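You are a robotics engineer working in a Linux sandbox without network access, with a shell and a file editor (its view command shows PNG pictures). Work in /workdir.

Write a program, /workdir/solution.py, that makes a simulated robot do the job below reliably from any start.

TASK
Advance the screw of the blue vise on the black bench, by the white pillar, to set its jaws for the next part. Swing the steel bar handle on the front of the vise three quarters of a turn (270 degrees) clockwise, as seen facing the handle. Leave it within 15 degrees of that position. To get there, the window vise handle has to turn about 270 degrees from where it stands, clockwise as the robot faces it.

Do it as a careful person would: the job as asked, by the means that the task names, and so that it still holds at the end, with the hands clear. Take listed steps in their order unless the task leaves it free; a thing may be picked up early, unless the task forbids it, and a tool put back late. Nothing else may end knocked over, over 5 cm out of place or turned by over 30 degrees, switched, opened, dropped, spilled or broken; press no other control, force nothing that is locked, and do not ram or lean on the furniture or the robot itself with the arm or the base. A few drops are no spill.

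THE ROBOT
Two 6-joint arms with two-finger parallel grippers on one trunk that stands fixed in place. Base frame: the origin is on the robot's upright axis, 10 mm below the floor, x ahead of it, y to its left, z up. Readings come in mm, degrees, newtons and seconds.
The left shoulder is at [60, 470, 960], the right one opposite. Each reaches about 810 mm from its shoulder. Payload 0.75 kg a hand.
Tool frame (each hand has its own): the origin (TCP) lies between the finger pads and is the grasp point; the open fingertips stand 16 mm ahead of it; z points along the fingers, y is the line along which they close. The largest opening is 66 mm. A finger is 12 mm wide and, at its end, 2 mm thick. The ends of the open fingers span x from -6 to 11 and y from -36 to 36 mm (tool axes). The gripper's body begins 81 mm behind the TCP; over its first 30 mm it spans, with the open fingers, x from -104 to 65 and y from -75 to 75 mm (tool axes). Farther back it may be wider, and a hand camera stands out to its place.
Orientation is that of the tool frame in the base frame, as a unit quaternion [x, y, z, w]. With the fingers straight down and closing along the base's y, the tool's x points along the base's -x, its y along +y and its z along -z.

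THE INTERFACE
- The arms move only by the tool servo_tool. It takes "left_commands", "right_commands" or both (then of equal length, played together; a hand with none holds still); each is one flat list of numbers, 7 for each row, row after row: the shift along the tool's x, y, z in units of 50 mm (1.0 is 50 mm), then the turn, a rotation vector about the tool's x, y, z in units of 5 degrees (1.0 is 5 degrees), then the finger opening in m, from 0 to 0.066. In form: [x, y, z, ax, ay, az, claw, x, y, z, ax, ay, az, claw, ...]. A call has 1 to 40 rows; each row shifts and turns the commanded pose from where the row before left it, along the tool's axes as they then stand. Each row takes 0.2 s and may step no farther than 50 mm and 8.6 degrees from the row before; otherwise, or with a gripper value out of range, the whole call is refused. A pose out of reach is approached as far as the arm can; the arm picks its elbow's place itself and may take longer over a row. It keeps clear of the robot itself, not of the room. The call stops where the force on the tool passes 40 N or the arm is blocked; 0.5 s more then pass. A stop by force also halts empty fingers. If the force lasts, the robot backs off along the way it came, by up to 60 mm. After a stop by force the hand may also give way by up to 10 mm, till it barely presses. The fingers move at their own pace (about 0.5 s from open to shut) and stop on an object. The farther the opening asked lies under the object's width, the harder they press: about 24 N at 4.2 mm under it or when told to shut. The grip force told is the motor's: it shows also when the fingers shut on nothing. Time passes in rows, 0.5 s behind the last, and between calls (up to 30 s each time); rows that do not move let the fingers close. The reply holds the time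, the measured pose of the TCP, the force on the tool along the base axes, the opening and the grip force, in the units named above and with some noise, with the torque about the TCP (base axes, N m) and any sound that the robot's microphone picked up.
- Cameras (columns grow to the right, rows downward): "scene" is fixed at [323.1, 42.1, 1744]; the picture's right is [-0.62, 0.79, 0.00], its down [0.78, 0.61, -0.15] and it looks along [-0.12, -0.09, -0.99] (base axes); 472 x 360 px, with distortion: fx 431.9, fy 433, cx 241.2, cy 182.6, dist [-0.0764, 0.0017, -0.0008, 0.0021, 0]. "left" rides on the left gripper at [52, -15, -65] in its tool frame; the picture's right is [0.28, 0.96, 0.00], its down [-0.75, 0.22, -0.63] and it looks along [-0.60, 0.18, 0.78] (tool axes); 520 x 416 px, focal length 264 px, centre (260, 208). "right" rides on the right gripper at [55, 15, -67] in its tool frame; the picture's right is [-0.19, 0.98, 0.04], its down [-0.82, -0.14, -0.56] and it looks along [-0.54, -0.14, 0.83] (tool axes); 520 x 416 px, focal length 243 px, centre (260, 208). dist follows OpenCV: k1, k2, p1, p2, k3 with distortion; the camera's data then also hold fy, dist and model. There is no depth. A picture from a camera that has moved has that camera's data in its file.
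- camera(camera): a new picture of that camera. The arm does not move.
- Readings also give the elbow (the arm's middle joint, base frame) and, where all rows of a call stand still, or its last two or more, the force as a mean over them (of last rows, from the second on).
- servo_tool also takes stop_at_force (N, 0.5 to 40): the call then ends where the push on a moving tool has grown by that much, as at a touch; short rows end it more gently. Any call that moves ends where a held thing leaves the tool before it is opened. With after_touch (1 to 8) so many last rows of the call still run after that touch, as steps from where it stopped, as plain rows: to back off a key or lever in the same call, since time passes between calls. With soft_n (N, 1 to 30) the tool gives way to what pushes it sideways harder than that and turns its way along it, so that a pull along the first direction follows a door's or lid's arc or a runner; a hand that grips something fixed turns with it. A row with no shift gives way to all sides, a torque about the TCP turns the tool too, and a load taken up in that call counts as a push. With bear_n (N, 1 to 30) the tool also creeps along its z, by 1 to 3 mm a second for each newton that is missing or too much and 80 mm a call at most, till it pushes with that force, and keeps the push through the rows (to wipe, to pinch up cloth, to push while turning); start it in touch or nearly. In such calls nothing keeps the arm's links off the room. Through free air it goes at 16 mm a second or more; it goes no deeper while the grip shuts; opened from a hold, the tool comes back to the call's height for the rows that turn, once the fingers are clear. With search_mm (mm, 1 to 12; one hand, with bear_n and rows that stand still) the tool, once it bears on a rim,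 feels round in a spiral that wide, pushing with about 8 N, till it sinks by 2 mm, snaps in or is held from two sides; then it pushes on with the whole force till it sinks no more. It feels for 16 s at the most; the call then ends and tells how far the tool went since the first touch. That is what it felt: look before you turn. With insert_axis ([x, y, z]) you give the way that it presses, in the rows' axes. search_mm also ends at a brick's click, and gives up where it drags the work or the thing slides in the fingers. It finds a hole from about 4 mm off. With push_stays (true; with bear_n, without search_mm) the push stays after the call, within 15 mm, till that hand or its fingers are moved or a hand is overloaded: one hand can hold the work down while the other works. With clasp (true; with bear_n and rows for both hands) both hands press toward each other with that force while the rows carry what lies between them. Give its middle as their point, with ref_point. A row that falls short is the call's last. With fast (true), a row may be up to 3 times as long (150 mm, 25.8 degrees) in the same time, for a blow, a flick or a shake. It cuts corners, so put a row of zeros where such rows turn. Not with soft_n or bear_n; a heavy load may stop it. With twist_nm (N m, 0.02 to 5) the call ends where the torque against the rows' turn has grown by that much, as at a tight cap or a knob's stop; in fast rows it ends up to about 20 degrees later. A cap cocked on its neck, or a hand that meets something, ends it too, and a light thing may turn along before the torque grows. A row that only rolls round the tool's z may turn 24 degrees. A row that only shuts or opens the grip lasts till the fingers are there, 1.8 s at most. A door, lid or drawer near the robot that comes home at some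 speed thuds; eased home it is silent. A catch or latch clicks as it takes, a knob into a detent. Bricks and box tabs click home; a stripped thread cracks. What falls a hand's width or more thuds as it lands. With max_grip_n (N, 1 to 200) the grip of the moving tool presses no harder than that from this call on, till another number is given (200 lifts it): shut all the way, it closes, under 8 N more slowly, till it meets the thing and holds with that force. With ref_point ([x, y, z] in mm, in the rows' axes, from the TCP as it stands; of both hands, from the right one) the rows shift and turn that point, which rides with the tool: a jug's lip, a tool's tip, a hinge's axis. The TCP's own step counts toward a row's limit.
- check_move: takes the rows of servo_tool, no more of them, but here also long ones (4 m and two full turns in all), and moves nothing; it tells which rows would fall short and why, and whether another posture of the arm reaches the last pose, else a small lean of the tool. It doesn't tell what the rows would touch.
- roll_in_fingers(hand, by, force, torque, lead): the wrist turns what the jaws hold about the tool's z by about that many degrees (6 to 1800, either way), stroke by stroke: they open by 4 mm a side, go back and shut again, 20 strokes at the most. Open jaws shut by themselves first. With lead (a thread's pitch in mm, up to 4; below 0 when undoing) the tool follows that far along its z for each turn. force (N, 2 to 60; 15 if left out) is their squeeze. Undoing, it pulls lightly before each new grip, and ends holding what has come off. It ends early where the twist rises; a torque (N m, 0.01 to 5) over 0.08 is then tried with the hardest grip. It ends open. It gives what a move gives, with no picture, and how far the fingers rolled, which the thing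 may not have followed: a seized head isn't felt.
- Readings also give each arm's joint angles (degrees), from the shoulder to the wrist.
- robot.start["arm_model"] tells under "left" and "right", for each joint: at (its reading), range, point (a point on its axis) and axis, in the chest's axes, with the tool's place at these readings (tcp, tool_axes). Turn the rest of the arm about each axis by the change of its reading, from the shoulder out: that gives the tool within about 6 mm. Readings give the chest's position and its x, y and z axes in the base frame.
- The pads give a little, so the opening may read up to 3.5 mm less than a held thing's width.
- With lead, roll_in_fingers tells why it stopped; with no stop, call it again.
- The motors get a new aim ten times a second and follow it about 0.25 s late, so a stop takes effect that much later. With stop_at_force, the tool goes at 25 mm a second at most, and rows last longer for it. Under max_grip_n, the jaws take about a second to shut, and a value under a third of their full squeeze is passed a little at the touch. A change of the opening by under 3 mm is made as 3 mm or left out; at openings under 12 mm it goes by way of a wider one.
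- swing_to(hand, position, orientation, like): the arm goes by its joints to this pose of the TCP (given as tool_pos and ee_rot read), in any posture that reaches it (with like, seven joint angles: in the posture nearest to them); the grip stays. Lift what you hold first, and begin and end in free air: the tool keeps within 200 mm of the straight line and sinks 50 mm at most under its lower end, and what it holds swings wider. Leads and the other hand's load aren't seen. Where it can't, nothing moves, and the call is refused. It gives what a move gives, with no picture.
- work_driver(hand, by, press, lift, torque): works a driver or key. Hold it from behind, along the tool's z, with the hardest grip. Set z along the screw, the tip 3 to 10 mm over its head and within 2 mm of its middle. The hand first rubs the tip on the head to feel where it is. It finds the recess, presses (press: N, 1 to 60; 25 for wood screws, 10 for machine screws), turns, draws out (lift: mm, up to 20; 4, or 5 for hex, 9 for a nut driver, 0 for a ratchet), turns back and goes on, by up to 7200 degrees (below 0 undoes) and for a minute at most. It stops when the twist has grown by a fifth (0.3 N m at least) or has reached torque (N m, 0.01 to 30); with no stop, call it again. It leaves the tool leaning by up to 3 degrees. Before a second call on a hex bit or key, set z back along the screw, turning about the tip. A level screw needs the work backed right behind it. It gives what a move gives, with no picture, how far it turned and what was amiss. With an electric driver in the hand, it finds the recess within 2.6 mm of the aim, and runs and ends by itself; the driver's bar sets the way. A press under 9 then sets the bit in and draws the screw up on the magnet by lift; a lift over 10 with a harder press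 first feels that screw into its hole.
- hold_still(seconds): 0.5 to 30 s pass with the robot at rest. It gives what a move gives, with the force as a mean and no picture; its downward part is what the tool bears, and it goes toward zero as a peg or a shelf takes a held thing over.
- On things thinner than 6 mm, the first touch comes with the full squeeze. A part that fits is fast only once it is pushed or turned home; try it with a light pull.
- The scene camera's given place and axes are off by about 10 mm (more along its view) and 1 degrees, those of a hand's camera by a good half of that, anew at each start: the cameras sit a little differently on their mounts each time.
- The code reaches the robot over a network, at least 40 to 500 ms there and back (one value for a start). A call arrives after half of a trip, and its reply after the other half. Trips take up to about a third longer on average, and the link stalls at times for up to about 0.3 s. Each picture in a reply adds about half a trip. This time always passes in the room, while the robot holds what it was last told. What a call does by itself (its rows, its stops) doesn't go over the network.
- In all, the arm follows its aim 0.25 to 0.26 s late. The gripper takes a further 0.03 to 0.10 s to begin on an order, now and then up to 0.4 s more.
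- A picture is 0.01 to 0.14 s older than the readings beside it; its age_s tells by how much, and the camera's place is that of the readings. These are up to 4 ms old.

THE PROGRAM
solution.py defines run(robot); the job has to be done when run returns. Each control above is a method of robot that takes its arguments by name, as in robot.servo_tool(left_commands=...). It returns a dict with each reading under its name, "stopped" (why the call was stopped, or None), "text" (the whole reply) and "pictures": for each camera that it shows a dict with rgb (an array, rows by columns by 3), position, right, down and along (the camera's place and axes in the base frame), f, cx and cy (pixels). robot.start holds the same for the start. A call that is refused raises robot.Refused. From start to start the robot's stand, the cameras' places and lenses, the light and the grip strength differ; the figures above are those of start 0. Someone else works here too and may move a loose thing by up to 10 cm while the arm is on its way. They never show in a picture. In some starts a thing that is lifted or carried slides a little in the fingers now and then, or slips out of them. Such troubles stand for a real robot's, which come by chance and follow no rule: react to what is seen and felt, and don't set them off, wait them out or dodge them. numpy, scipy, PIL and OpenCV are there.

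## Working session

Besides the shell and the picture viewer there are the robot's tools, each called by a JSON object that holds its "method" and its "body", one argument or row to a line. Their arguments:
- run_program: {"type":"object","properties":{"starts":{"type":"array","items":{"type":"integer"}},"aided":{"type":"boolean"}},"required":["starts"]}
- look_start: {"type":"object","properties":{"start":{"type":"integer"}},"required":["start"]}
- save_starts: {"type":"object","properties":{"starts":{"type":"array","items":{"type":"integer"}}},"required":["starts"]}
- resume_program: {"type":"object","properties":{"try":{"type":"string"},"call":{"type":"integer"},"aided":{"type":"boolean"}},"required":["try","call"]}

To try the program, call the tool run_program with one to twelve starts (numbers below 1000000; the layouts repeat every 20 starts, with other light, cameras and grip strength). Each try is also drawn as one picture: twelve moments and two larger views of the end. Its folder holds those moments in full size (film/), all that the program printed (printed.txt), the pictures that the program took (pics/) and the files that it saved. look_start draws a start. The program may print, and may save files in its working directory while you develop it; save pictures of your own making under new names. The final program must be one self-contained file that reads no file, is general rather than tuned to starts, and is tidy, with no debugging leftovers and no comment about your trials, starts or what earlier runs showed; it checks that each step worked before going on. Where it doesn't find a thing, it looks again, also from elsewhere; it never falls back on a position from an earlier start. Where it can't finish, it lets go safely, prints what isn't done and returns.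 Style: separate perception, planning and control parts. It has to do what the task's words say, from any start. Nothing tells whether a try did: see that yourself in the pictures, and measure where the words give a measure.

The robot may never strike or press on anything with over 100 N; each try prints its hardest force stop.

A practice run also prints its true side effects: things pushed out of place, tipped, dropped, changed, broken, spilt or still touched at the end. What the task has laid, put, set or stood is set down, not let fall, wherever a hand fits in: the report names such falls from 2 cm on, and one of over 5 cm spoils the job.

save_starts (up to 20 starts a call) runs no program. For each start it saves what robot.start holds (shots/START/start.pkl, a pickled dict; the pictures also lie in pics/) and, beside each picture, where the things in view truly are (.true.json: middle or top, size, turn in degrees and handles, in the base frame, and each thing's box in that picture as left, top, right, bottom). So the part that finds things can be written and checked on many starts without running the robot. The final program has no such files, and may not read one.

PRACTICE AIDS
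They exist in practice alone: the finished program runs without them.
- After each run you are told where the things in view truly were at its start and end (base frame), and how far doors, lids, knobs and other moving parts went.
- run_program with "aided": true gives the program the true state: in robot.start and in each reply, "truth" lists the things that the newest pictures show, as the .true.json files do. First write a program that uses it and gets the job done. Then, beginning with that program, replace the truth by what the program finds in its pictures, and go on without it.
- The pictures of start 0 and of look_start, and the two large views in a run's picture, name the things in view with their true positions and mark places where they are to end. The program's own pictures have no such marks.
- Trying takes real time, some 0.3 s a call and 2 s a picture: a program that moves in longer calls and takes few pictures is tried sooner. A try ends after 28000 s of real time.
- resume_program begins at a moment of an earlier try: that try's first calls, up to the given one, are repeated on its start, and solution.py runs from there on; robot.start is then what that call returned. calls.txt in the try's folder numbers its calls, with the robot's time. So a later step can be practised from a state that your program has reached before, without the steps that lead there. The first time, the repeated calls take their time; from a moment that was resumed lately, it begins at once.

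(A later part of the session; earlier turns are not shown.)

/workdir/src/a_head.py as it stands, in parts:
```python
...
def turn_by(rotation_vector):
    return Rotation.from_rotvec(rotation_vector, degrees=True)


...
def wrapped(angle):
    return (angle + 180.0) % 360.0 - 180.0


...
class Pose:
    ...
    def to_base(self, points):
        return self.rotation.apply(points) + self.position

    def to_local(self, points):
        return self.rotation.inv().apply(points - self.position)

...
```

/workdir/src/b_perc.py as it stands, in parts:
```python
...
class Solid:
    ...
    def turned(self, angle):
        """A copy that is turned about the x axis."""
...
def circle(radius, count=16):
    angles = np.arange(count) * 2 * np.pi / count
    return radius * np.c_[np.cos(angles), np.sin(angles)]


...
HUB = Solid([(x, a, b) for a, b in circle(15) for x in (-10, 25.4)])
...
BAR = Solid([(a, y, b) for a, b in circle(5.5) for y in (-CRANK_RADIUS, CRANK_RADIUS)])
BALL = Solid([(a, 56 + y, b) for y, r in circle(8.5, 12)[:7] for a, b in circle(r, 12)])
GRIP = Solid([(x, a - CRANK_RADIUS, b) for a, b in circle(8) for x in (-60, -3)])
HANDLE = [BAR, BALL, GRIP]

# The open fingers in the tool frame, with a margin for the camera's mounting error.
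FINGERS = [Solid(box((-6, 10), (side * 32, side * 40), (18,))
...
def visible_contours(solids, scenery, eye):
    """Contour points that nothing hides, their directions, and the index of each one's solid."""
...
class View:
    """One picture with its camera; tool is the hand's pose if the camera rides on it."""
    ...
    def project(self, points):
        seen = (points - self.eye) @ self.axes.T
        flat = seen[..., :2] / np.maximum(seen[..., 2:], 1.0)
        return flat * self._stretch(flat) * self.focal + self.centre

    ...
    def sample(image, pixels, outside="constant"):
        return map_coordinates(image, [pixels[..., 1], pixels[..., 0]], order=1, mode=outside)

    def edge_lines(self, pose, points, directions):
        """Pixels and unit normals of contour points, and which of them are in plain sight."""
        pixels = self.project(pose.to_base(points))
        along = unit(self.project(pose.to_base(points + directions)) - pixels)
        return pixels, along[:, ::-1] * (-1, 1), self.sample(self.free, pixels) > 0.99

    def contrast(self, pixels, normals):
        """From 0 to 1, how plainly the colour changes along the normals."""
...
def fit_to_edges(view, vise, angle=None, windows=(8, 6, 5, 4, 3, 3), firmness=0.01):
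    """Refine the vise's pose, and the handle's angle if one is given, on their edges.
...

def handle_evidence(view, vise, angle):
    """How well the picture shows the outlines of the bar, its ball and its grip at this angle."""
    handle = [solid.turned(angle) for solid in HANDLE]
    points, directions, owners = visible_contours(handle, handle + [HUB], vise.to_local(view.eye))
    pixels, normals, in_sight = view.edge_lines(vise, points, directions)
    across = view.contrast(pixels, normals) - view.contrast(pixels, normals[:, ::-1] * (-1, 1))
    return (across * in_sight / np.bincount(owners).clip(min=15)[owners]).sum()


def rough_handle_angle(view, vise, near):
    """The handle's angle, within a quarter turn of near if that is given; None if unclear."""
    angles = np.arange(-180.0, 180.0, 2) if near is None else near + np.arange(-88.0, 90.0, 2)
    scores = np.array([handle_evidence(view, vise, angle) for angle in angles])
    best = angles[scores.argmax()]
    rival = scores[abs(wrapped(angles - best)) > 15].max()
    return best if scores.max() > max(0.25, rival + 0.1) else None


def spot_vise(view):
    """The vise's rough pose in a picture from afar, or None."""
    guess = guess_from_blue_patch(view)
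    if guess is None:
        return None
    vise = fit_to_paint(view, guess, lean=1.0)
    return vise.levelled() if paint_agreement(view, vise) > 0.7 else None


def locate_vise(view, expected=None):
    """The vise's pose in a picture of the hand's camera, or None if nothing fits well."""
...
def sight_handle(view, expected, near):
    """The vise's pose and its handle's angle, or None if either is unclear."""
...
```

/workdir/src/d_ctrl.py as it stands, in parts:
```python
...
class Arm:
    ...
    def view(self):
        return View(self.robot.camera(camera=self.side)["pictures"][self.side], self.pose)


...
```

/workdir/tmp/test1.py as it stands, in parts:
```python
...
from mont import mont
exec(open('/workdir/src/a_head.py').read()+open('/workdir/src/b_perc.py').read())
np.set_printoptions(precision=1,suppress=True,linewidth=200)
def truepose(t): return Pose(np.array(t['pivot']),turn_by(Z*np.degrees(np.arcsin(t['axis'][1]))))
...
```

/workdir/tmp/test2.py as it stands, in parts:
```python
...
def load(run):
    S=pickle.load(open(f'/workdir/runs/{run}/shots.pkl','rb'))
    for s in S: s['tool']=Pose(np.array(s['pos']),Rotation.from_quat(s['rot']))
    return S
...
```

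View /workdir/tmp/a.png

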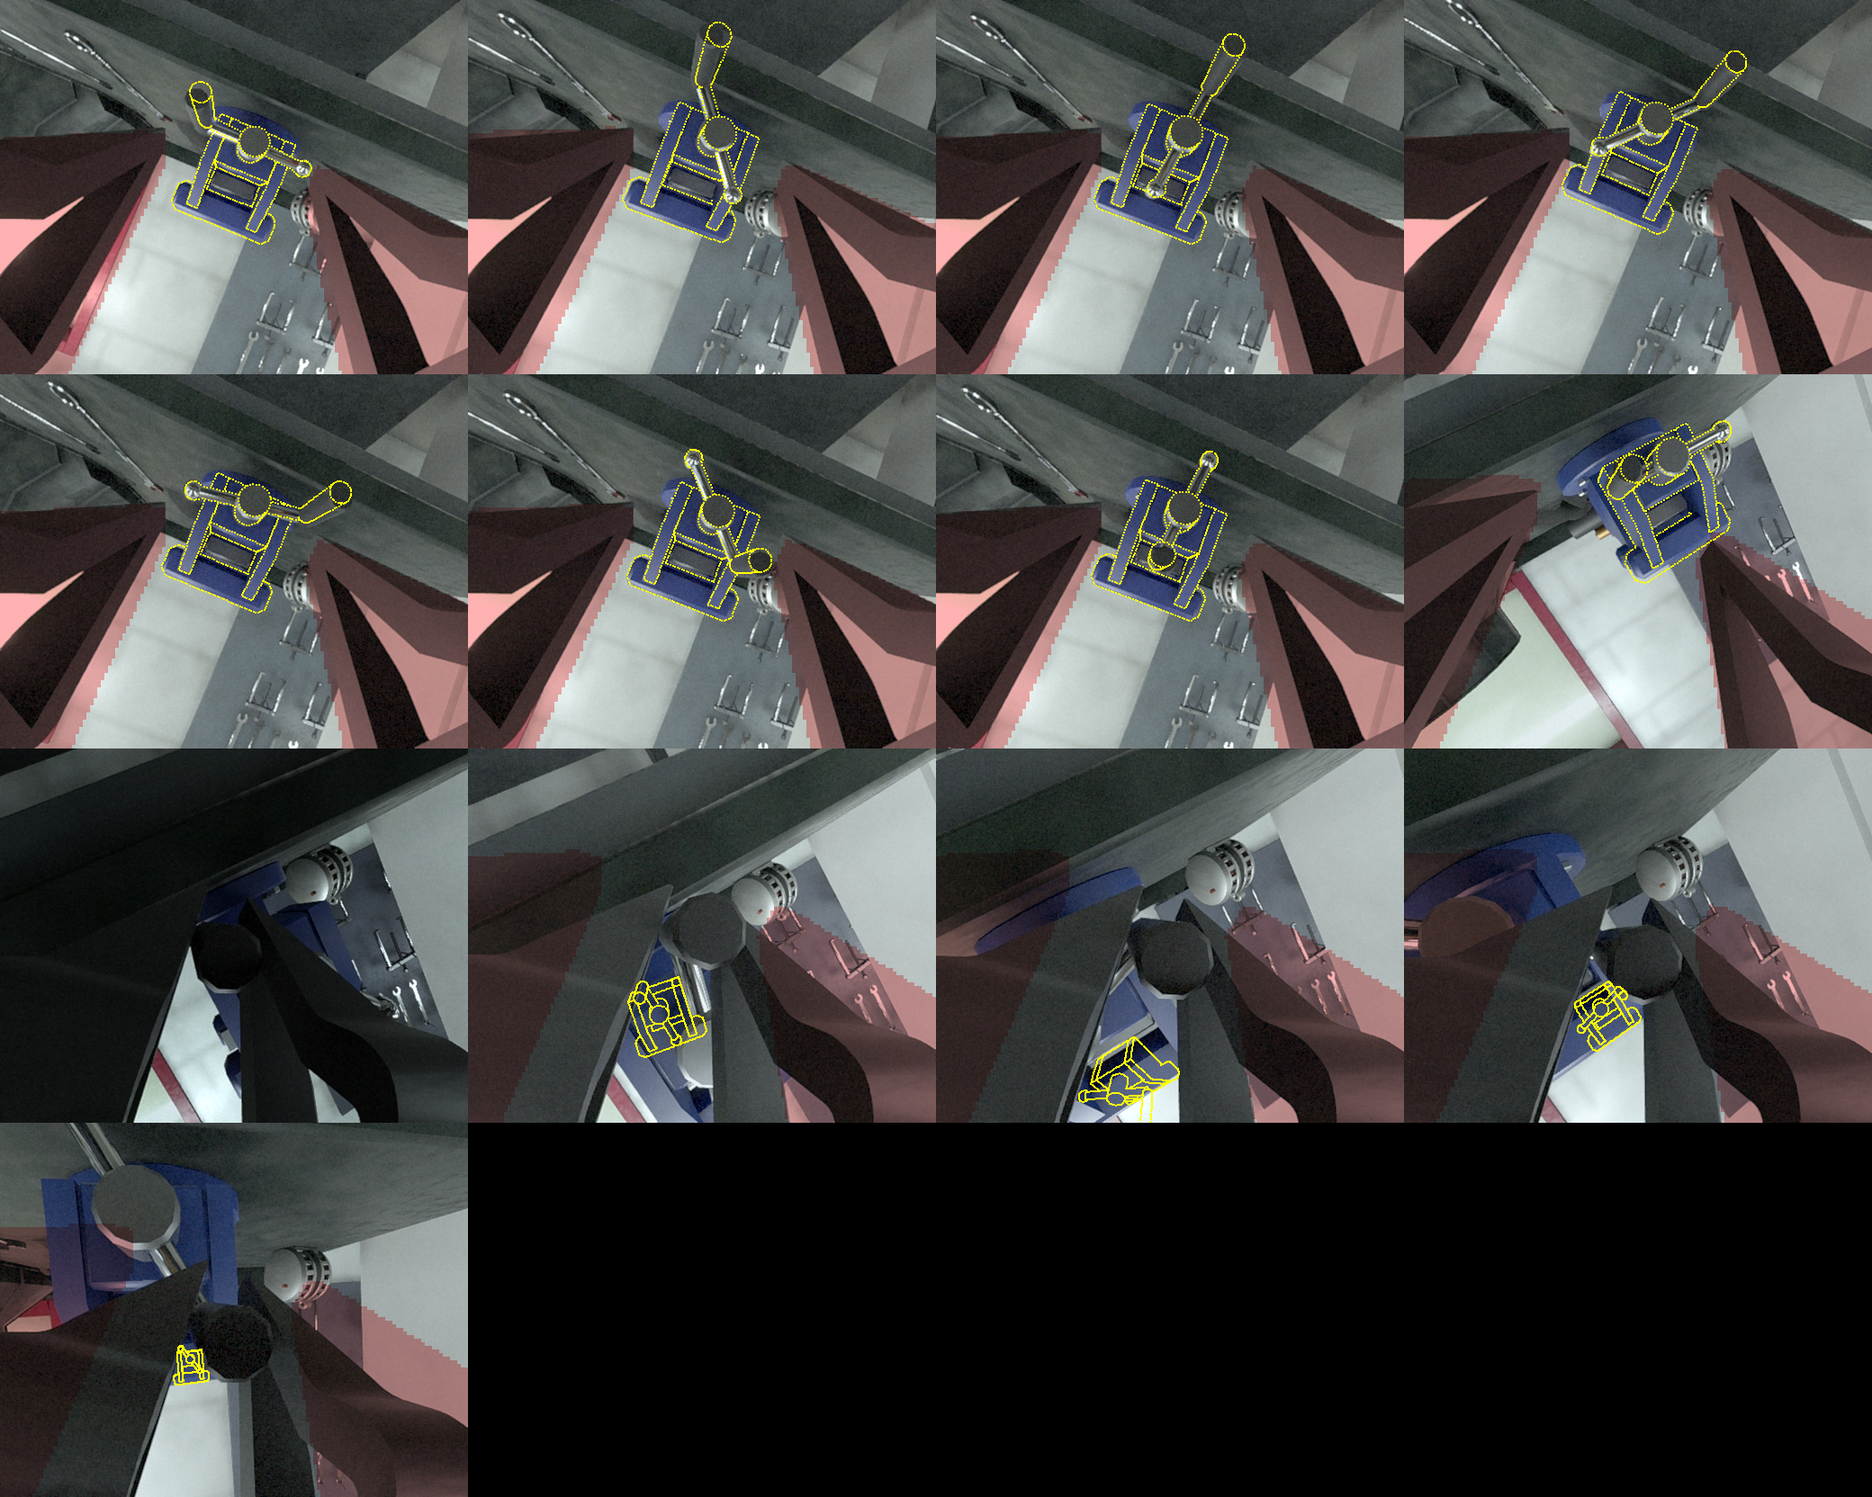

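```bash
cd /workdir && cat > tmp/looks.py <<'EOF'
exec(open('/workdir/tmp/test2.py').read().split("if __name__=='__main__':\n  ims")[0])
import glob,os
def looks(pattern):
    out=[]
    for p in sorted(glob.glob(f'/workdir/runs/{pattern}/shots.pkl')):
        run=p.split('/')[-2]
        try: S=load(run)
        except Exception as e: continue
        for k,s in enumerate(S):
            if s['cam']!='left' or s['w']<62 or not s['truth']: continue
            d=s['tool'].to_local(np.array(s['truth']['pivot']))
            if np.linalg.norm(d-(-20,12,135))<26 or k<=2: s['id']=(run,k);s['d']=d;out.append(s)
    return out
EOF
cat > tmp/test4.py <<'EOF'
exec(open('/workdir/tmp/looks.py').read())
from multiprocessing import Pool
def shine(view,vise,angle):
    pts=turn_by(X*angle).apply([(0,56+a,b) for r in (2,4,6) for a,b in circle(r)])
    t=view.sample(view.tone.mean(axis=2),view.project(vise.to_base(pts)))
    return t.mean(),t.std()
def one(s):
    v=View(s['pic'],s['tool']);T=truepose(s['truth']);a=s['truth']['now']
    w=locate_vise(v,T)
    if w is None: return s['id'],a,'novise'
    si=sight_handle(v,T,a)
    if si is None: return s['id'],a,'nohandle'
    A=np.arange(-180,180,2.);sc=np.array([handle_evidence(v,w,x) for x in A])
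    d=abs(wrapped(A-a))
    return s['id'],s['d'].round(),round(a),round(si.angle-a,1),round(si.match,2),'ev',np.array([sc[d<15].max(),sc[d>165].max(),sc[(d>20)&(d<160)].max()])*100,'shine',np.r_[shine(v,si.vise,si.angle),shine(v,si.vise,si.angle+180)]*100
L=looks('00[67]*');print(len(L),os.cpu_count())
with Pool() as p:
    for r in p.map(one,L): print(*r)
EOF
OMP_NUM_THREADS=1 OPENBLAS_NUM_THREADS=1 timeout 550 python3 tmp/test4.py; head -12 runs/007_start16/log.txt
```

```text
100 2
('006_start15', 1) [-28.  -2. 173.] 0 -0.1 0.84 ev [75.  39.1 23.1] shine [157.5  37.  111.6   7.9]
('006_start15', 2) [-16.   9. 127.] 0 -0.3 0.74 ev [78.1 32.  10.9] shine [146.   44.8 106.4  10.7]
('006_start15', 4) [-17.  -3. 115.] 47 0.5 0.8 ev [60.4 53.1 12.1] shine [133.7  40.4  94.    9.2]
('006_start15', 6) [-18.  -3. 117.] 81 0.7 0.78 ev [63.8 52.  13.9] shine [128.1  37.7  91.    7.9]
('006_start15', 8) [-10.  -1. 124.] 116 -0.3 0.78 ev [89.8 55.8 12.4] shine [130.   38.6  77.8   6.3]
('006_start15', 10) [-13.  -0. 127.] 163 -1.1 0.78 ev [54.  41.  11.7] shine [142.1  43.8  94.7   4.1]
('006_start15', 12) [-14.  -2. 123.] 186 -1.8 0.76 ev [60.9 40.2 10.1] shine [151.6  45.7  95.8   3.4]
('006_start15', 14) [-18.  -3. 119.] 238 0.3 0.76 ev [90.1 60.9 23.6] shine [143.2  42.6 105.3   3.1]
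('006_start15', 16) [-13.  -4. 121.] 272 0.2 0.77 ev [86.1 37.7  9.8] shine [137.6  45.1 112.3   7.1]
('006_start16', 1) [-59.  32. 255.] 0 0.2 0.87 ev [69.9 28.1 10.7] shine [138.2  38.4  99.2   5.9]
('006_start16', 2) [ -8.  15. 123.] 0 1.4 0.78 ev [67.5 35.4 10.1] shine [138.4  42.2  95.3  10.8]
('006_start16', 6) [  5.  16. 135.] 105 -0.1 0.78 ev [66.7 36.5 11.2] shine [122.   37.9  80.1   6.1]
('006_start16', 8) [  4.  16. 136.] 159 -2.5 0.75 ev [55.4 34.   5. ] shine [152.3  41.9  90.1   4.1]
('006_start16', 10) [  2.  13. 133.] 198 -1.0 0.74 ev [58.1 42.2  9.4] shine [143.9  45.1  93.5   1.8]
('006_start16', 12) [  5.  15. 135.] 235 0.3 0.71 ev [45.  54.8 22. ] shine [  1.2   8.4 101.4   2. ]
('006_start16', 14) [  5.  17. 136.] 272 1.4 0.76 ev [63.9 45.  12. ] shine [129.8  50.8 110.7   3.3]
('006_start4', 1) [-52.   2. 233.] 0 -0.7 0.88 ev [81.  32.6 14.3] shine [128.9  37.6  98.9   5.5]
('006_start4', 2) [-15.  31. 139.] 0 1.1 0.89 ev [78.  39.5 14. ] shine [138.8  46.6  97.    9.4]
('006_start4', 4) [ -9.  20. 142.] 44 0.6 0.82 ev [60.6 55.6 14.1] shine [122.8  41.2  85.1   8.4]
('006_start4', 6) [ -9.  22. 141.] 74 0.1 0.76 ev [77.9 53.2 15.4] shine [143.   45.9  83.8   7. ]
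('006_start4', 8) [ -9.  22. 142.] 112 -0.4 0.8 ev [77.7 57.3 15.8] shine [120.1  38.7  75.    4.3]
('006_start4', 10) [-11.  22. 141.] 158 -1.0 0.84 ev [68.7 37.7 10.3] shine [131.7  45.3  88.4   3.4]
('006_start4', 12) [-13.  20. 142.] 197 -1.0 0.8 ev [83.  35.4 11.6] shine [139.1  47.3  91.2   2.8]
('006_start4', 14) [-10.  19. 141.] 243 -0.4 0.76 ev [71.3 48.7 10.1] shine [125.2  45.4 101.3   2.2]
('006_start4', 16) [-11.  22. 142.] 283 -0.1 0.77 ev [57.1 36.2  9.6] shine [122.7  43.7 105.8   6.2]
('006_start4', 18) [-15.  18. 138.] 276 0.5 0.74 ev [87.8 38.7 12. ] shine [126.9  43.4 110.8   5.6]
('006_start4', 20) [-15.  19. 137.] 278 -0.2 0.78 ev [83.3 41.6 11.1] shine [127.2  39.7 110.1   5.3]
('006_start4', 22) [-15.  17. 138.] 274 0.9 0.75 ev [89.8 42.6 13.8] shine [126.   39.5 112.5   5.9]
('006_start7', 1) [  4. -11. 202.] 0 0.1 0.83 ev [94.  45.8 25.8] shine [140.6  34.2  95.8  10. ]
('006_start7', 2) [ -3.  24. 149.] 0 0.2 0.73 ev [90.6 38.5 13.8] shine [140.6  41.8  98.7   8.4]
('006_start7', 4) [-16.  25. 143.] 54 -0.2 0.74 ev [81.8 56.9 12.6] shine [120.1  36.3  92.8   7.6]
('006_start7', 6) [-10.  26. 147.] 91 0.3 0.72 ev [62.1 51.  10.2] shine [118.3  34.   87.    6.4]
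('006_start7', 8) [ -7.  29. 149.] 123 -0.1 0.76 ev [83.6 41.4 10.5] shine [117.8  34.6  75.3   4.1]
('006_start7', 10) [ -9.  27. 149.] 163 -3.2 0.72 ev [63.6 48.   8.9] shine [138.2  42.9  91.5   4.9]
('006_start7', 12) [-16.  26. 144.] 213 -0.7 0.74 ev [77.4 40.6 17.9] shine [141.4  45.2  96.8   1.8]
('006_start7', 14) [ -7.  27. 149.] 246 0.5 0.71 ev [74.8 64.7  6.3] shine [129.8  41.5 103.9   2.1]
('006_start7', 16) [ -6.  28. 147.] 275 1.2 0.78 ev [94.2 36.1 10.4] shine [127.8  41.7 112.4   5.4]
('006_start7', 18) [ -6.  27. 149.] 279 0.1 0.76 ev [72.9 44.3 11.5] shine [129.   42.9 106.8   6.2]
('006_start7', 20) [ -7.  25. 146.] 276 0.2 0.74 ev [76.4 41.7 11.6] shine [127.3  42.  105.8   8.3]
('006_start7', 22) [ -5.  26. 149.] 276 0.2 0.75 ev [75.8 38.9 10.9] shine [127.7  40.8 104.7   7.9]
('006_start7', 24) [ -9.  26. 148.] 276 0.1 0.76 ev [81.6 45.   8.5] shine [127.5  39.1 105.    8.2]
('006_start7', 26) [ -5.  25. 148.] 277 0.1 0.77 ev [76.7 41.9 11.7] shine [130.8  44.  104.3   9.1]
('007_start15', 1) [-28.  -3. 173.] 0 -0.4 0.83 ev [76.  41.4 28.4] shine [158.1  38.9 111.3   6.9]
('007_start15', 2) [-36.  30. 128.] 0 -1.8 0.77 ev [46.2 47.2 15.6] shine [129.   43.  127.2   9.4]
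('007_start15', 21) [-27.  -5. 122.] 131 -0.9 0.84 ev [67.6 39.6 14.8] shine [130.2  41.   80.3   6. ]
('007_start15', 27) [-32.  -2. 119.] 170 -1.7 0.76 ev [64.6 32.8  9. ] shine [147.4  42.4  94.5   5.5]
('007_start15', 45) [-27.   0. 124.] 275 -0.1 0.74 ev [62.1 28.2 18.3] shine [133.6  41.6 115.7   9.9]
('007_start16', 1) [-58.  32. 254.] 0 0.2 0.88 ev [66.4 27.  12. ] shine [137.4  38.7 100.1   6.1]
('007_start16', 2) [-17.  19. 132.] 0 0.2 0.76 ev [45.8 38.1  8.3] shine [125.4  36.8  99.4  24.8]
('007_start16', 4) [-30.  15. 124.] 0 0.1 0.79 ev [87.5 59.8 18.6] shine [137.2  41.4  98.5  10.1]
('007_start16', 10) [-14.  17. 141.] 50 -1.2 0.77 ev [62.7 37.  15. ] shine [143.6  39.4  94.4   8.8]
('007_start16', 16) [-13.  19. 137.] 106 0.5 0.73 ev [59.7 32.5 14.2] shine [124.1  36.7  82.4   5.2]
('007_start16', 22) [-12.  18. 137.] 162 -1.0 0.77 ev [59.2 46.6 10.1] shine [137.6  39.7  90.8   2.7]
('007_start16', 28) [-13.  15. 134.] 216 -2.1 0.71 ev [68.9 44.6 12.3] shine [144.6  42.6  95.7   2.8]
('007_start16', 34) [-17.  17. 133.] 242 -0.0 0.79 ev [67.7 40.8 25. ] shine [136.6  38.3 106.7   6.8]
('007_start16', 40) [-16.  15. 137.] 270 0.5 0.76 ev [74.4 51.9  8.5] shine [139.4  38.9 107.8  20.9]
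('007_start18', 1) [ 15. -25. 189.] 0 -1.8 0.85 ev [85.6 29.5 20.1] shine [135.8  39.6 104.9  10.4]
('007_start18', 2) [-15.  28. 130.] 0 -0.1 0.76 ev [60.2 45.4 17. ] shine [115.4  39.8 105.3  23.2]
('007_start18', 3) [-27.  23. 120.] 0 0.4 0.76 ev [70.1 43.1 16.1] shine [137.4  44.  106.5  10.7]
('007_start18', 9) [-28.  14. 121.] 51 0.1 0.76 ev [79.7 47.9 20. ] shine [126.1  42.1  97.7   8.7]
('007_start18', 15) [-22.  21. 126.] 94 -0.6 0.82 ev [60.4 46.9  7.9] shine [123.4  41.3  95.7   4.6]
('007_start18', 21) [-19.  20. 128.] 129 -0.5 0.82 ev [69.1 34.7 16.7] shine [128.8  43.2  88.8   7.7]
('007_start18', 27) [-18.  19. 129.] 171 -0.9 0.76 ev [59.  38.2 14. ] shine [135.6  44.6 100.9   3. ]
('007_start18', 33) [-26.  18. 123.] 218 0.1 0.78 ev [68.4 45.5 10.2] shine [145.1  51.7 111.5   4.9]
('007_start18', 39) [-31.  16. 122.] 274 0.5 0.81 ev [67.3 53.1 19.7] shine [129.7  43.1  76.9  21.4]
('007_start4', 1) [-53.   3. 234.] 0 0.7 0.87 ev [65.5 54.3 10.6] shine [137.3  36.4  95.    4.6]
('007_start4', 2) [-22.  30. 148.] 0 -0.2 0.81 ev [77.6 53.7 21.9] shine [131.9  46.2 115.1   5.7]
('007_start4', 3) [-42.  21. 131.] 0 1.2 0.83 ev [79.2 34.4 16.8] shine [139.2  46.7  98.9  11. ]
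('007_start4', 9) [-30.  22. 145.] 49 0.2 0.8 ev [51.1 34.5 15.6] shine [129.2  40.   87.4   6.8]
('007_start4', 15) [-31.  18. 142.] 90 -0.5 0.83 ev [69.2 38.1  7.7] shine [118.5  38.   83.5   5.3]
('007_start4', 21) [-32.  22. 142.] 125 -0.4 0.83 ev [91.  57.9  8.7] shine [117.2  41.6  73.    4.7]
('007_start4', 27) [-30.  20. 142.] 163 1.0 0.74 ev [75.1 54.5 13.8] shine [133.4  45.5  88.3   2.8]
('007_start4', 33) [-33.  22. 145.] 209 -1.1 0.87 ev [69.3 39.5 14.2] shine [143.3  46.1  96.    2.8]
('007_start4', 39) [-29.  24. 143.] 242 0.9 0.78 ev [69.2 36.2 13.7] shine [137.5  47.9 104.4  13.9]
('007_start4', 45) [-28.  24. 143.] 280 0.4 0.75 ev [75.4 33.8 19.4] shine [123.1  42.1 114.3   6.1]
('007_start4', 46) [  3.  19. 137.] 280 -0.1 0.77 ev [48.4 30.5 12.6] shine [102.2  64.9 103.2   5. ]
('007_start4', 51) [-36.  17. 138.] 288 0.7 0.81 ev [77.2 45.5 11.8] shine [125.1  40.8  97.4  20.4]
('007_start4', 57) [-36.  18. 138.] 287 0.6 0.8 ev [76.3 49.7 14.7] shine [127.1  42.6  99.   22.1]
('007_start4', 63) [-36.  18. 137.] 288 0.7 0.79 ev [74.4 47.8 12. ] shine [124.5  41.3  96.2  22.2]
('007_start7', 1) [-85. -19. 179.] 0 -4.1 0.8 ev [78.7 28.3 13.7] shine [147.9  32.5 117.7   5.3]
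('007_start7', 2) [-14.   5. 150.] 0 0.0 0.74 ev [74.7 34.9 23.5] shine [125.7  33.4 104.9   5.6]
('007_start7', 3) [-20.  17. 147.] 0 0.1 0.74 ev [84.9 41.5 18.5] shine [129.4  34.4 100.9   8.7]
('007_start7', 9) [-34.  25. 146.] 54 0.6 0.78 ev [76.4 33.6 10.3] shine [121.3  31.2  87.7   7.6]
('007_start7', 15) [-38.  22. 145.] 90 -0.7 0.79 ev [74.9 58.9 13.4] shine [113.5  30.2  91.1   5.2]
('007_start7', 21) [-29.  26. 149.] 118 -0.3 0.76 ev [73.1 48.7  8.2] shine [115.9  31.3  80.3   4.8]
('007_start7', 27) [-34.  23. 142.] 157 -1.3 0.78 ev [58.1 43.8 15. ] shine [129.2  34.1  91.7   3. ]
('007_start7', 33) [-29.  27. 150.] 189 -0.2 0.74 ev [70.9 42.9 11.3] shine [134.1  36.6  95.1   2. ]
('007_start7', 39) [-36.  25. 142.] 233 0.1 0.71 ev [80.3 58.5  8.1] shine [129.9  35.2 101.3   6.9]
('007_start7', 45) [-30.  25. 149.] 272 0.8 0.83 ev [85.4 47.5  8. ] shine [123.2  33.7  83.5  21.5]
('007_start9', 1) [-53.  -6. 235.] 0 0.0 0.85 ev [69.2 55.4 12.1] shine [162.2  43.9 115.4   6.5]
('007_start9', 2) [-26.  29. 144.] 0 0.6 0.84 ev [63.8 45.4 16. ] shine [149.1  44.2 122.7  16.9]
('007_start9', 3) [-44.  17. 128.] 0 -0.3 0.8 ev [84.4 65.5 20.8] shine [158.1  39.2 126.   10. ]
('007_start9', 9) [-37.  12. 138.] 42 0.9 0.79 ev [80.1 44.6 12.7] shine [162.8  37.4 112.1  10. ]
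('007_start9', 15) [-27.  16. 147.] 82 0.5 0.81 ev [91.8 66.4 15. ] shine [166.3  40.5 105.9   6.9]
('007_start9', 21) [-27.  17. 143.] 123 -0.9 0.82 ev [80.7 51.9 18. ] shine [144.   36.2  90.9   5.7]
('007_start9', 27) [-26.  15. 144.] 167 -0.5 0.81 ev [68.7 49.6 21.1] shine [156.4  39.2 106.1   3.2]
('007_start9', 33) [-26.  16. 145.] 220 -1.2 0.74 ev [70.1 45.2  9.2] shine [160.   42.6 119.2   2.1]
('007_start9', 39) [-41.  10. 132.] 281 0.7 0.79 ev [85.9 49.1 11.1] shine [154.6  37.4  94.8  22.5]
('007_start9', 40) [  3.  12. 139.] 281 0.1 0.74 ev [83.5 43.4  9.7] shine [150.1  38.  123.7   6.3]
('007_start9', 45) [-31.  12. 140.] 274 0.1 0.83 ev [79.4 27.1 11.9] shine [159.   37.7 116.2  27.8]
   1.9 move_to/run 6 lag [ 1.7  2.8 -1.8  0.1  0.1  0.2] F [8.9 8.9 7.4] w 66.0 0.1 q [ 38 -20   0 100   0 101  38] 
   5.8 move_to/run 16 lag [-1.7  1.6 -1.6  0.6  0.   0.2] F [-6.7  4.6 -9.5] w 66.0 0.0 q [ 39 -21   0 100   0 101  39] 
   9.8 move_to/find_vise 11 lag [-1.  -1.3 -4.2  0.8 -0.  -0.4] F [-0.7 15.9 -7.8] w 66.0 0.0 q [ 84  12   0  78 -45  85  85] 
  13.5 move_to/read_handle 8 lag [-0.2 -1.7  0.4 -0.4  0.1  0. ] F [-4.2 18.9 -0.8] w 66.0 0.1 q [ 76  38   0  68 -64  91  59] 
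   LOOK None true 0.0 [ 2.3 -1.9  1.   0.2  2.5 -0.3]
  16.4 move_to/read_handle 2 lag [ 2.1  1.7 -0.5  0.3 -0.   0. ] F [-4.7 22.8 -2. ] w 66.0 0.1 q [ 78  45   0  56 -64  96  54] 
   LOOK -0.7 true 0.0 [ 0.1 -1.7  0.8  0.3  0.3 -1.5]
  21.0 move_to/read_handle 10 lag [-1.4 -4.6 -8.5  1.4  0.3  0.3] F [  4.  -14.1  -0.1] w 66.0 0.0 q [ 69   7   0 107 -62  49 105] 
   LOOK 0.4 true 0.0 [ 1.4 -2.4  1.  -0.9 -0.7 -4.1]
  23.8 move_to/take_grip 2 lag [-0.4  6.3 11.3 -0.9 -0.7  0.2] F [-6.4 11.8 -0.8] w 66.0 0.0 q [ 67  10   0 102 -62  43 103] 
  24.8 move_to/take_grip 1 lag [ 1.6 -0.1 -0.  -0.3 -0.   0. ] F [-5.3 12.5 -1.8] w 66.0 0.0 q [ 67  12   0 101 -62  43 103] 
  26.5 move_to/take_grip 4 lag [-2.8 -1.7  1.3  0.2  0.2 -0.3] F [-7.1 11.9 -0.3] w 66.0 0.1 q [ 64  18   0  98 -63  40 103] 
```

```bash
cd /workdir && python3 - <<'EOF'
p='src/b_perc.py';s=open(p).read()
old=s[s.index("def handle_evidence"):s.index("def spot_vise")]
new='''def handle_evidence(view, vise, angle):
    """How well the picture shows the handle at this angle: its outlines and its ball's glints."""
    handle = [solid.turned(angle) for solid in HANDLE]
    points, directions, owners = visible_contours(handle, handle + [HUB], vise.to_local(view.eye))
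    pixels, normals, in_sight = view.edge_lines(vise, points, directions)
    across = view.contrast(pixels, normals) - view.contrast(pixels, normals[:, ::-1] * (-1, 1))
    outlines = (across * in_sight / np.bincount(owners).clip(min=15)[owners]).sum()
    ball = view.project(vise.to_base(turn_by(X * angle).apply(BALL_FACE)))
    glints = view.sample(view.tone[..., 1], ball).std() * view.sample(view.free, ball).min()
    return outlines + min(glints, 0.4)


def rough_handle_angle(view, vise, near):
    """The handle's angle, within a quarter turn of near if that is given; None if unclear."""
    angles = np.arange(-180.0, 180.0, 2) if near is None else near + np.arange(-88.0, 90.0, 2)
    scores = np.array([handle_evidence(view, vise, angle) for angle in angles])
    best = angles[scores.argmax()]
    rival = scores[abs(wrapped(angles - best)) > 20].max()
    return best if scores.max() > max(0.4, rival + 0.1) else None


'''
s=s.replace(old,new)
s=s.replace('''HANDLE = [BAR, BALL, GRIP]
''','''HANDLE = [BAR, BALL, GRIP]
BALL_FACE = [(0, 56 + y, z) for radius in (2, 4, 6) for y, z in circle(radius)]
''')
open(p,'w').write(s)
EOF
cat > tmp/test4.py <<'EOF'
exec(open('/workdir/tmp/looks.py').read())
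from multiprocessing import Pool
def one(s):
    v=View(s['pic'],s['tool']);T=truepose(s['truth']);a=s['truth']['now']
    w=locate_vise(v,T)
    if w is None: return s['id'],a,'novise'
    A=np.arange(-180,180,2.);sc=np.array([handle_evidence(v,w,x) for x in A])
    d=abs(wrapped(A-a));r=rough_handle_angle(v,w,None)
    if r is None: return s['id'],a,'nohandle',np.array([sc[d<15].max(),sc[d>165].max(),sc[(d>20)&(d<160)].max()])*100
    si=fit_to_edges(v,w,r,windows=(5, 4, 3, 3), firmness=0.3)
    return s['id'],round(a),round(wrapped(r-a),1),round(wrapped(si.angle-a),1),round(si.match,2),'ev',np.array([sc[d<15].max(),sc[d>165].max(),sc[(d>20)&(d<160)].max()])*100
L=looks(sys.argv[1]);print(len(L),os.cpu_count())
with Pool() as p:
    for r in p.map(one,L): print(*r)
EOF
OMP_NUM_THREADS=1 OPENBLAS_NUM_THREADS=1 timeout 550 python3 tmp/test4.py '00[67]*' | awk '{print}' | cut -c1-100 | sed 's/_start/_/' | paste - - ; timeout 280 python3 tmp/test2.py 2>&1 | head -36
```

```text
100 2	('006_15', 1) 0 0.0 -0.1 0.84 ev [110.7  48.2  32.1]
('006_15', 2) 0 0.0 -0.3 0.74 ev [118.1  43.6  19.8]	('006_15', 4) 47 1.1 0.6 0.81 ev [100.4  61.2  15.9]
('006_15', 6) 81 1.3 0.7 0.77 ev [101.   59.7  24.8]	('006_15', 8) 116 0.1 -0.2 0.79 ev [126.8  62.1  19.2]
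('006_15', 10) 163 -1.1 -1.0 0.81 ev [92.6 45.3 19.1]	('006_15', 12) 186 -4.1 -2.2 0.75 ev [100.9  43.5  15.5]
('006_15', 14) 238 0.2 0.4 0.76 ev [130.1  64.1  26. ]	('006_15', 16) 272 0.1 0.2 0.76 ev [126.1  44.5  22.4]
('006_16', 1) 0 0.0 0.2 0.87 ev [106.   34.7  18.5]	('006_16', 2) 0 2.0 1.4 0.78 ev [107.5  46.8  20.1]
('006_16', 6) 105 -1.1 -0.6 0.8 ev [101.4  47.5  17.8]	('006_16', 8) 159 -1.3 -2.0 0.73 ev [95.4 37.8 20.8]
('006_16', 10) 198 -1.7 -0.9 0.74 ev [98.1 44.  18.4]	('006_16', 12) 235 -179.2 -179.3 0.79 ev [45.  57.3 28.1]
('006_16', 14) 272 0.2 1.2 0.75 ev [63.9 49.1 18. ]	('006_4', 1) 0 -2.0 -0.7 0.88 ev [116.7  39.2  27.9]
('006_4', 2) 0 2.0 1.1 0.89 ev [118.   48.1  20.4]	('006_4', 4) 44 1.7 0.7 0.84 ev [100.6  63.5  17.9]
('006_4', 6) 74 -0.4 0.1 0.76 ev [117.9  59.6  18.2]	('006_4', 8) 112 0.2 -0.4 0.8 ev [112.7  61.2  21.1]
('006_4', 10) 158 -1.9 -1.0 0.84 ev [108.7  42.2  21.2]	('006_4', 12) 197 -2.7 -1.0 0.82 ev [123.   38.2  19.8]
('006_4', 14) 243 -0.8 -0.4 0.77 ev [111.3  50.4  20.2]	('006_4', 16) 283 -0.7 -0.2 0.77 ev [97.1 43.2 22.6]
('006_4', 18) 276 0.2 0.5 0.75 ev [127.8  44.8  19.9]	('006_4', 20) 278 -0.5 -0.1 0.76 ev [122.4  47.8  27.2]
('006_4', 22) 274 0.4 0.9 0.75 ev [129.8  48.9  19. ]	('006_7', 1) 0 0.0 0.1 0.83 ev [128.9  55.3  28.5]
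('006_7', 2) 0 0.0 0.2 0.73 ev [130.6  45.6  19.6]	('006_7', 4) 54 -0.3 -0.3 0.75 ev [119.   64.2  18.8]
('006_7', 6) 91 1.1 0.3 0.72 ev [98.8 56.6 16.9]	('006_7', 8) 123 -0.6 -0.2 0.74 ev [118.1  45.3  16.6]
('006_7', 10) 163 -2.9 -1.9 0.71 ev [103.6  51.5  22.8]	('006_7', 12) 213 -0.9 -0.6 0.78 ev [117.4  41.9  22.4]
('006_7', 14) 246 0.5 0.6 0.75 ev [114.8  66.9  15.6]	('006_7', 16) 275 1.2 1.2 0.77 ev [134.2  41.8  16.7]
('006_7', 18) 279 -0.7 -0.2 0.73 ev [112.9  50.7  20.4]	('006_7', 20) 276 -0.4 0.1 0.76 ev [116.4  49.8  22.6]
('006_7', 22) 276 0.1 0.2 0.76 ev [115.8  46.7  21.6]	('006_7', 24) 276 -0.4 0.1 0.77 ev [121.6  53.   20.9]
('006_7', 26) 277 1.0 0.3 0.76 ev [116.7  50.2  20.2]	('007_15', 1) 0 0.0 -0.4 0.83 ev [113.8  49.7  38.3]
('007_15', 2) 0 -2.0 -1.8 0.77 ev [86.2 64.5 34.4]	('007_15', 21) 131 -0.6 -0.9 0.83 ev [106.8  46.5  17.5]
('007_15', 27) 170 -1.6 -1.5 0.78 ev [104.6  36.3  21.1]	('007_15', 45) 275 -1.3 -0.4 0.75 ev [101.5  40.5  25.4]
('007_16', 1) 0 0.0 0.2 0.88 ev [103.2  32.1  17.5]	('007_16', 2) 0 2.0 0.2 0.76 ev [78.2 64.1 28.5]
('007_16', 4) 0 0.0 0.1 0.79 ev [127.5  70.   23.3]	('007_16', 10) 50 -2.3 -1.2 0.77 ev [100.2  45.1  21.7]
('007_16', 16) 106 0.3 0.5 0.71 ev [95.  45.7 20.4]	('007_16', 22) 162 -3.6 -2.8 0.78 ev [98.7 49.3 18.1]
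('007_16', 28) 216 -1.6 -2.0 0.71 ev [108.9  47.8  20.7]	('007_16', 34) 242 -0.4 -0.0 0.79 ev [100.2  52.9  27. ]
('007_16', 40) 270 0.3 0.4 0.79 ev [112.3  75.7  21.1]	('007_18', 1) 0 -2.0 -1.8 0.85 ev [125.6  42.   26.4]
('007_18', 2) 0 0.0 -0.1 0.76 ev [98.8 69.8 33.4]	('007_18', 3) 0 2.0 0.4 0.76 ev [110.1  52.   20.1]
('007_18', 9) 51 0.6 0.3 0.77 ev [119.7  57.   37.3]	('007_18', 15) 94 0.1 -0.6 0.83 ev [100.4  52.3  25.9]
('007_18', 21) 129 -0.7 -0.5 0.85 ev [109.1  42.6  25.5]	('007_18', 27) 171 -1.4 -1.1 0.8 ev [99.  42.4 22.8]
('007_18', 33) 218 -0.2 0.1 0.79 ev [108.4  50.6  25.6]	('007_18', 39) 274 0.4 -0.2 0.82 ev [107.3  73.7  36.1]
('007_4', 1) 0 2.0 0.7 0.87 ev [99.1 59.  29.1]	('007_4', 2) 0 0.0 -0.2 0.81 ev [117.6  57.8  31.3]
('007_4', 3) 0 2.0 1.2 0.83 ev [119.2  44.9  20.6]	('007_4', 9) 49 2.7 0.3 0.81 ev [91.1 40.9 22.8]
('007_4', 15) 90 0.0 -0.5 0.83 ev [106.7  43.6  17.8]	('007_4', 21) 125 -0.7 -0.6 0.83 ev [130.4  62.3  20.5]
('007_4', 27) 163 1.1 1.0 0.73 ev [115.1  57.5  27.7]	('007_4', 33) 209 -3.1 -1.2 0.85 ev [109.3  41.9  21.1]
('007_4', 39) 242 0.3 0.9 0.76 ev [109.2  41.5  18.3]	('007_4', 45) 280 0.2 0.9 0.82 ev [115.4  38.4  27.2]
('007_4', 46) 280 4.2 3.4 0.8 ev [77.1 36.4 19.7]	('007_4', 51) 288 0.2 0.7 0.82 ev [114.6  65.9  21.7]
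('007_4', 57) 287 -0.7 0.6 0.81 ev [115.7  70.1  24.1]	('007_4', 63) 288 -0.2 0.6 0.81 ev [112.7  69.5  19.4]
('007_7', 1) 0 -4.0 -4.1 0.8 ev [110.8  28.3  21.8]	('007_7', 2) 0 0.0 -0.2 0.74 ev [104.8  39.4  32.8]
('007_7', 3) 0 0.0 0.1 0.74 ev [119.8  50.9  25.7]	('007_7', 9) 54 0.0 0.6 0.78 ev [106.6  41.1  19.3]
('007_7', 15) 90 -1.6 -0.8 0.8 ev [104.1  63.6  22.2]	('007_7', 21) 118 -0.2 -0.3 0.77 ev [105.4  53.   12. ]
('007_7', 27) 157 -3.3 -2.1 0.71 ev [93.6 45.8 20.7]	('007_7', 33) 189 0.6 1.0 0.72 ev [106.3  45.5  19.8]
('007_7', 39) 233 0.9 0.2 0.7 ev [113.7  65.6  19.5]	('007_7', 45) 272 -0.5 0.8 0.82 ev [120.5  65.8  17.8]
('007_9', 1) 0 0.0 0.0 0.85 ev [109.2  62.7  34.6]	('007_9', 2) 0 2.0 0.6 0.84 ev [103.8  65.7  48.6]
('007_9', 3) 0 0.0 -0.3 0.8 ev [123.9  76.1  24.7]	('007_9', 9) 42 1.5 0.4 0.77 ev [116.4  55.1  27.9]
('007_9', 15) 82 0.3 0.5 0.81 ev [130.7  73.2  36.1]	('007_9', 21) 123 -1.1 -0.9 0.83 ev [116.1  57.1  31.7]
('007_9', 27) 167 -1.3 -0.5 0.81 ev [105.4  52.7  30.1]	('007_9', 33) 220 -1.7 -0.3 0.82 ev [110.1  47.5  25. ]
('007_9', 39) 281 1.1 0.8 0.8 ev [121.6  71.3  26.9]	('007_9', 40) 281 1.1 1.0 0.78 ev [121.9  50.7  19.4]
('007_9', 45) 274 -0.3 0.1 0.82 ev [116.3  56.3  25.6]	
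== 4
0 1.3 0.81 [ 0.2  2.  -0.6] [1.2 1.5 1.3] 0.74 [1.6 1.8 2.9] 0.76 [1.1 3.3 3.1] 0.82 2
49 0.3 0.80 [-0.1  0.4 -2.7] [1.7 1.7 1.8] 0.80 [2.7 2.4 3.3] 0.79 [1.9 3.9 2. ] 0.69 2
90 -0.5 0.82 [ 0.4  1.2 -1.3] [2.1 2.3 1.5] 0.84 [2.1 3.3 3.9] 0.88 [2.9 4.1 4.4] 0.81 2
125 -0.7 0.82 [ 0.2 -0.3 -2.1] [3.4 2.7 1. ] 0.80 [3.2 3.3 3.4] 0.76 [-2.   4.4  3.5] 0.67 2
163 1.0 0.73 [ 0.3  7.7 -1. ] [ 0.9 -1.9  4. ] 0.72 [ 0.4 -0.4 13. ] 0.73 [-4.6  1.3 13.5] 0.69 2
209 -1.2 0.87 [ 0.2  1.7 -1.3] [-1.   1.4  0.8] 0.72 [-0.1  2.7  1. ] 0.68 [-0.8  3.8  2.3] 0.66 2
242 -0.1 0.76 [ 0.5 -0.3  0.1] [-0.1 -0.8  0.2] 0.75 [-0.7  0.   2. ] 0.66 [0.1 1.8 2.2] 0.66 2
== 7
0 0.1 0.75 [-4.9 -2.3 -2.3] [-1.6  1.5 -6. ] 0.64 [ 4.5  2.9 -7.8] 0.66 none 2
54 0.6 0.80 [-3.4 -0.7  1.1] [-1.2  3.3 -1.5] 0.79 [-2.1  4.3  0.1] 0.77 [-3.5  4.7 -2. ] 0.72 2
90 -0.8 0.80 [-3.4 -1.3  0.9] [-2.   2.8  1.6] 0.76 [-3.1  4.1  0.8] 0.77 [-2.9  5.  -0.5] 0.81 2
118 -0.3 0.76 [-3.5 -1.4 -0.1] [-0.4  3.6  1.9] 0.77 [-4.6  3.4  1.6] 0.75 [-5.7  4.5  1.4] 0.67 2
157 -2.0 0.72 [-3.5 -0.8  1. ] [2.4 1.3 3.2] 0.70 [4.3 2.4 5.4] 0.74 [-4.1  2.   3.1] 0.71 2
189 -1.3 0.69 [-3.4 -1.5  1.1] [0.3 0.8 5. ] 0.66 [-2.   1.5  5.1] 0.74 [-4.7  1.6  4.1] 0.71 2
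233 0.9 0.72 [-3.7 -2.  -0.7] [ 2.  -1.4  1.8] 0.70 [ 0.5 -0.3  1.4] 0.71 [-0.4 -0.   0.5] 0.61 2
== 15
0 1.2 0.77 [0.7 3.3 2.5] [ 1.1 -0.8  3.9] 0.72 [-1.  -1.7  8.2] 0.75 [-0.8 -1.6 10.1] 0.73 2
53 0.1 0.77 [-0.2  5.6 -0.4] [5.4 0.4 4.7] 0.78 [7.7 1.  7.7] 0.76 [ 4.9  1.  14.3] 0.66 2
98 -0.7 0.80 [0.4 3.4 1. ] [5.7 2.4 6.9] 0.82 [7.3 1.5 9.1] 0.79 [ 8.2  0.7 12.4] 0.79 2
131 -0.9 0.83 [0.5 2.2 0.3] [7.9 1.9 5.1] 0.77 [8.1 1.  9.4] 0.74 [ 4.4  2.1 10.8] 0.73 2
170 -1.6 0.81 [0.3 2.9 0.8] [ 3.5 -0.1  4. ] 0.68 [3.8 0.3 9.5] 0.76 [ 5.7  0.3 11.2] 0.67 2
226 -0.2 0.76 [0.4 4.1 1. ] [-1.3 -2.5 -0.1] 0.73 [-0.1 -3.   3.8] 0.71 [ 1.6 -2.   7. ] 0.70 2
275 0.7 0.77 [0.5 3.2 1.5] [-4.2 -2.5  0.6] 0.78 [-1.6 -1.9  3.8] 0.79 [-0.3 -1.5  6.6] 0.75 2
== 9
0 1.2 0.76 [-1.7 -0.5 -3.1] [0.5 0.7 2.2] 0.72 [2.  1.9 3.9] 0.72 [1.8 3.3 1.9] 0.67 2
42 0.4 0.77 [-2.1  1.1 -3.9] [1.3 1.9 0.9] 0.79 [ 2.6  3.9 -0.4] 0.77 [2.4 4.6 2.4] 0.65 2
82 0.5 0.82 [-1.3  0.3 -1.7] [1.  4.4 1.8] 0.79 [1.6 5.2 3.3] 0.83 [1.5 6.3 3.8] 0.82 2
123 -0.9 0.83 [-1.2  0.2 -2.3] [4.1 4.7 1.8] 0.73 [0.6 5.2 4.1] 0.73 [-1.1  5.6  5.5] 0.77 2
167 -0.5 0.81 [-1.9  0.3 -3.7] [0.2 2.4 3.2] 0.76 [0.4 3.4 4.4] 0.78 [-0.   5.4  5. ] 0.75 2
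220 -0.5 0.79 [-1.2  1.6 -1.8] [-1.7 -1.2  2.8] 0.74 [-1.9  0.5  4.3] 0.69 [-0.3  2.7  5.2] 0.70 2
281 0.8 0.80 [-2.2  0.3 -3.5] [ 1.6 -1.5 -0.3] 0.72 [ 2.1 -0.3  0.5] 0.74 [1.9 1.8 2.7] 0.69 2
== 16
0 -0.2 0.77 [ 0.   1.  -0.9] [ 1.3 -0.8  1.1] 0.74 [ 3.2 -1.7 -1.4] 0.74 [ 4.  -1.8  2.2] 0.83 2
50.3 NONE
105.7 NONE
```

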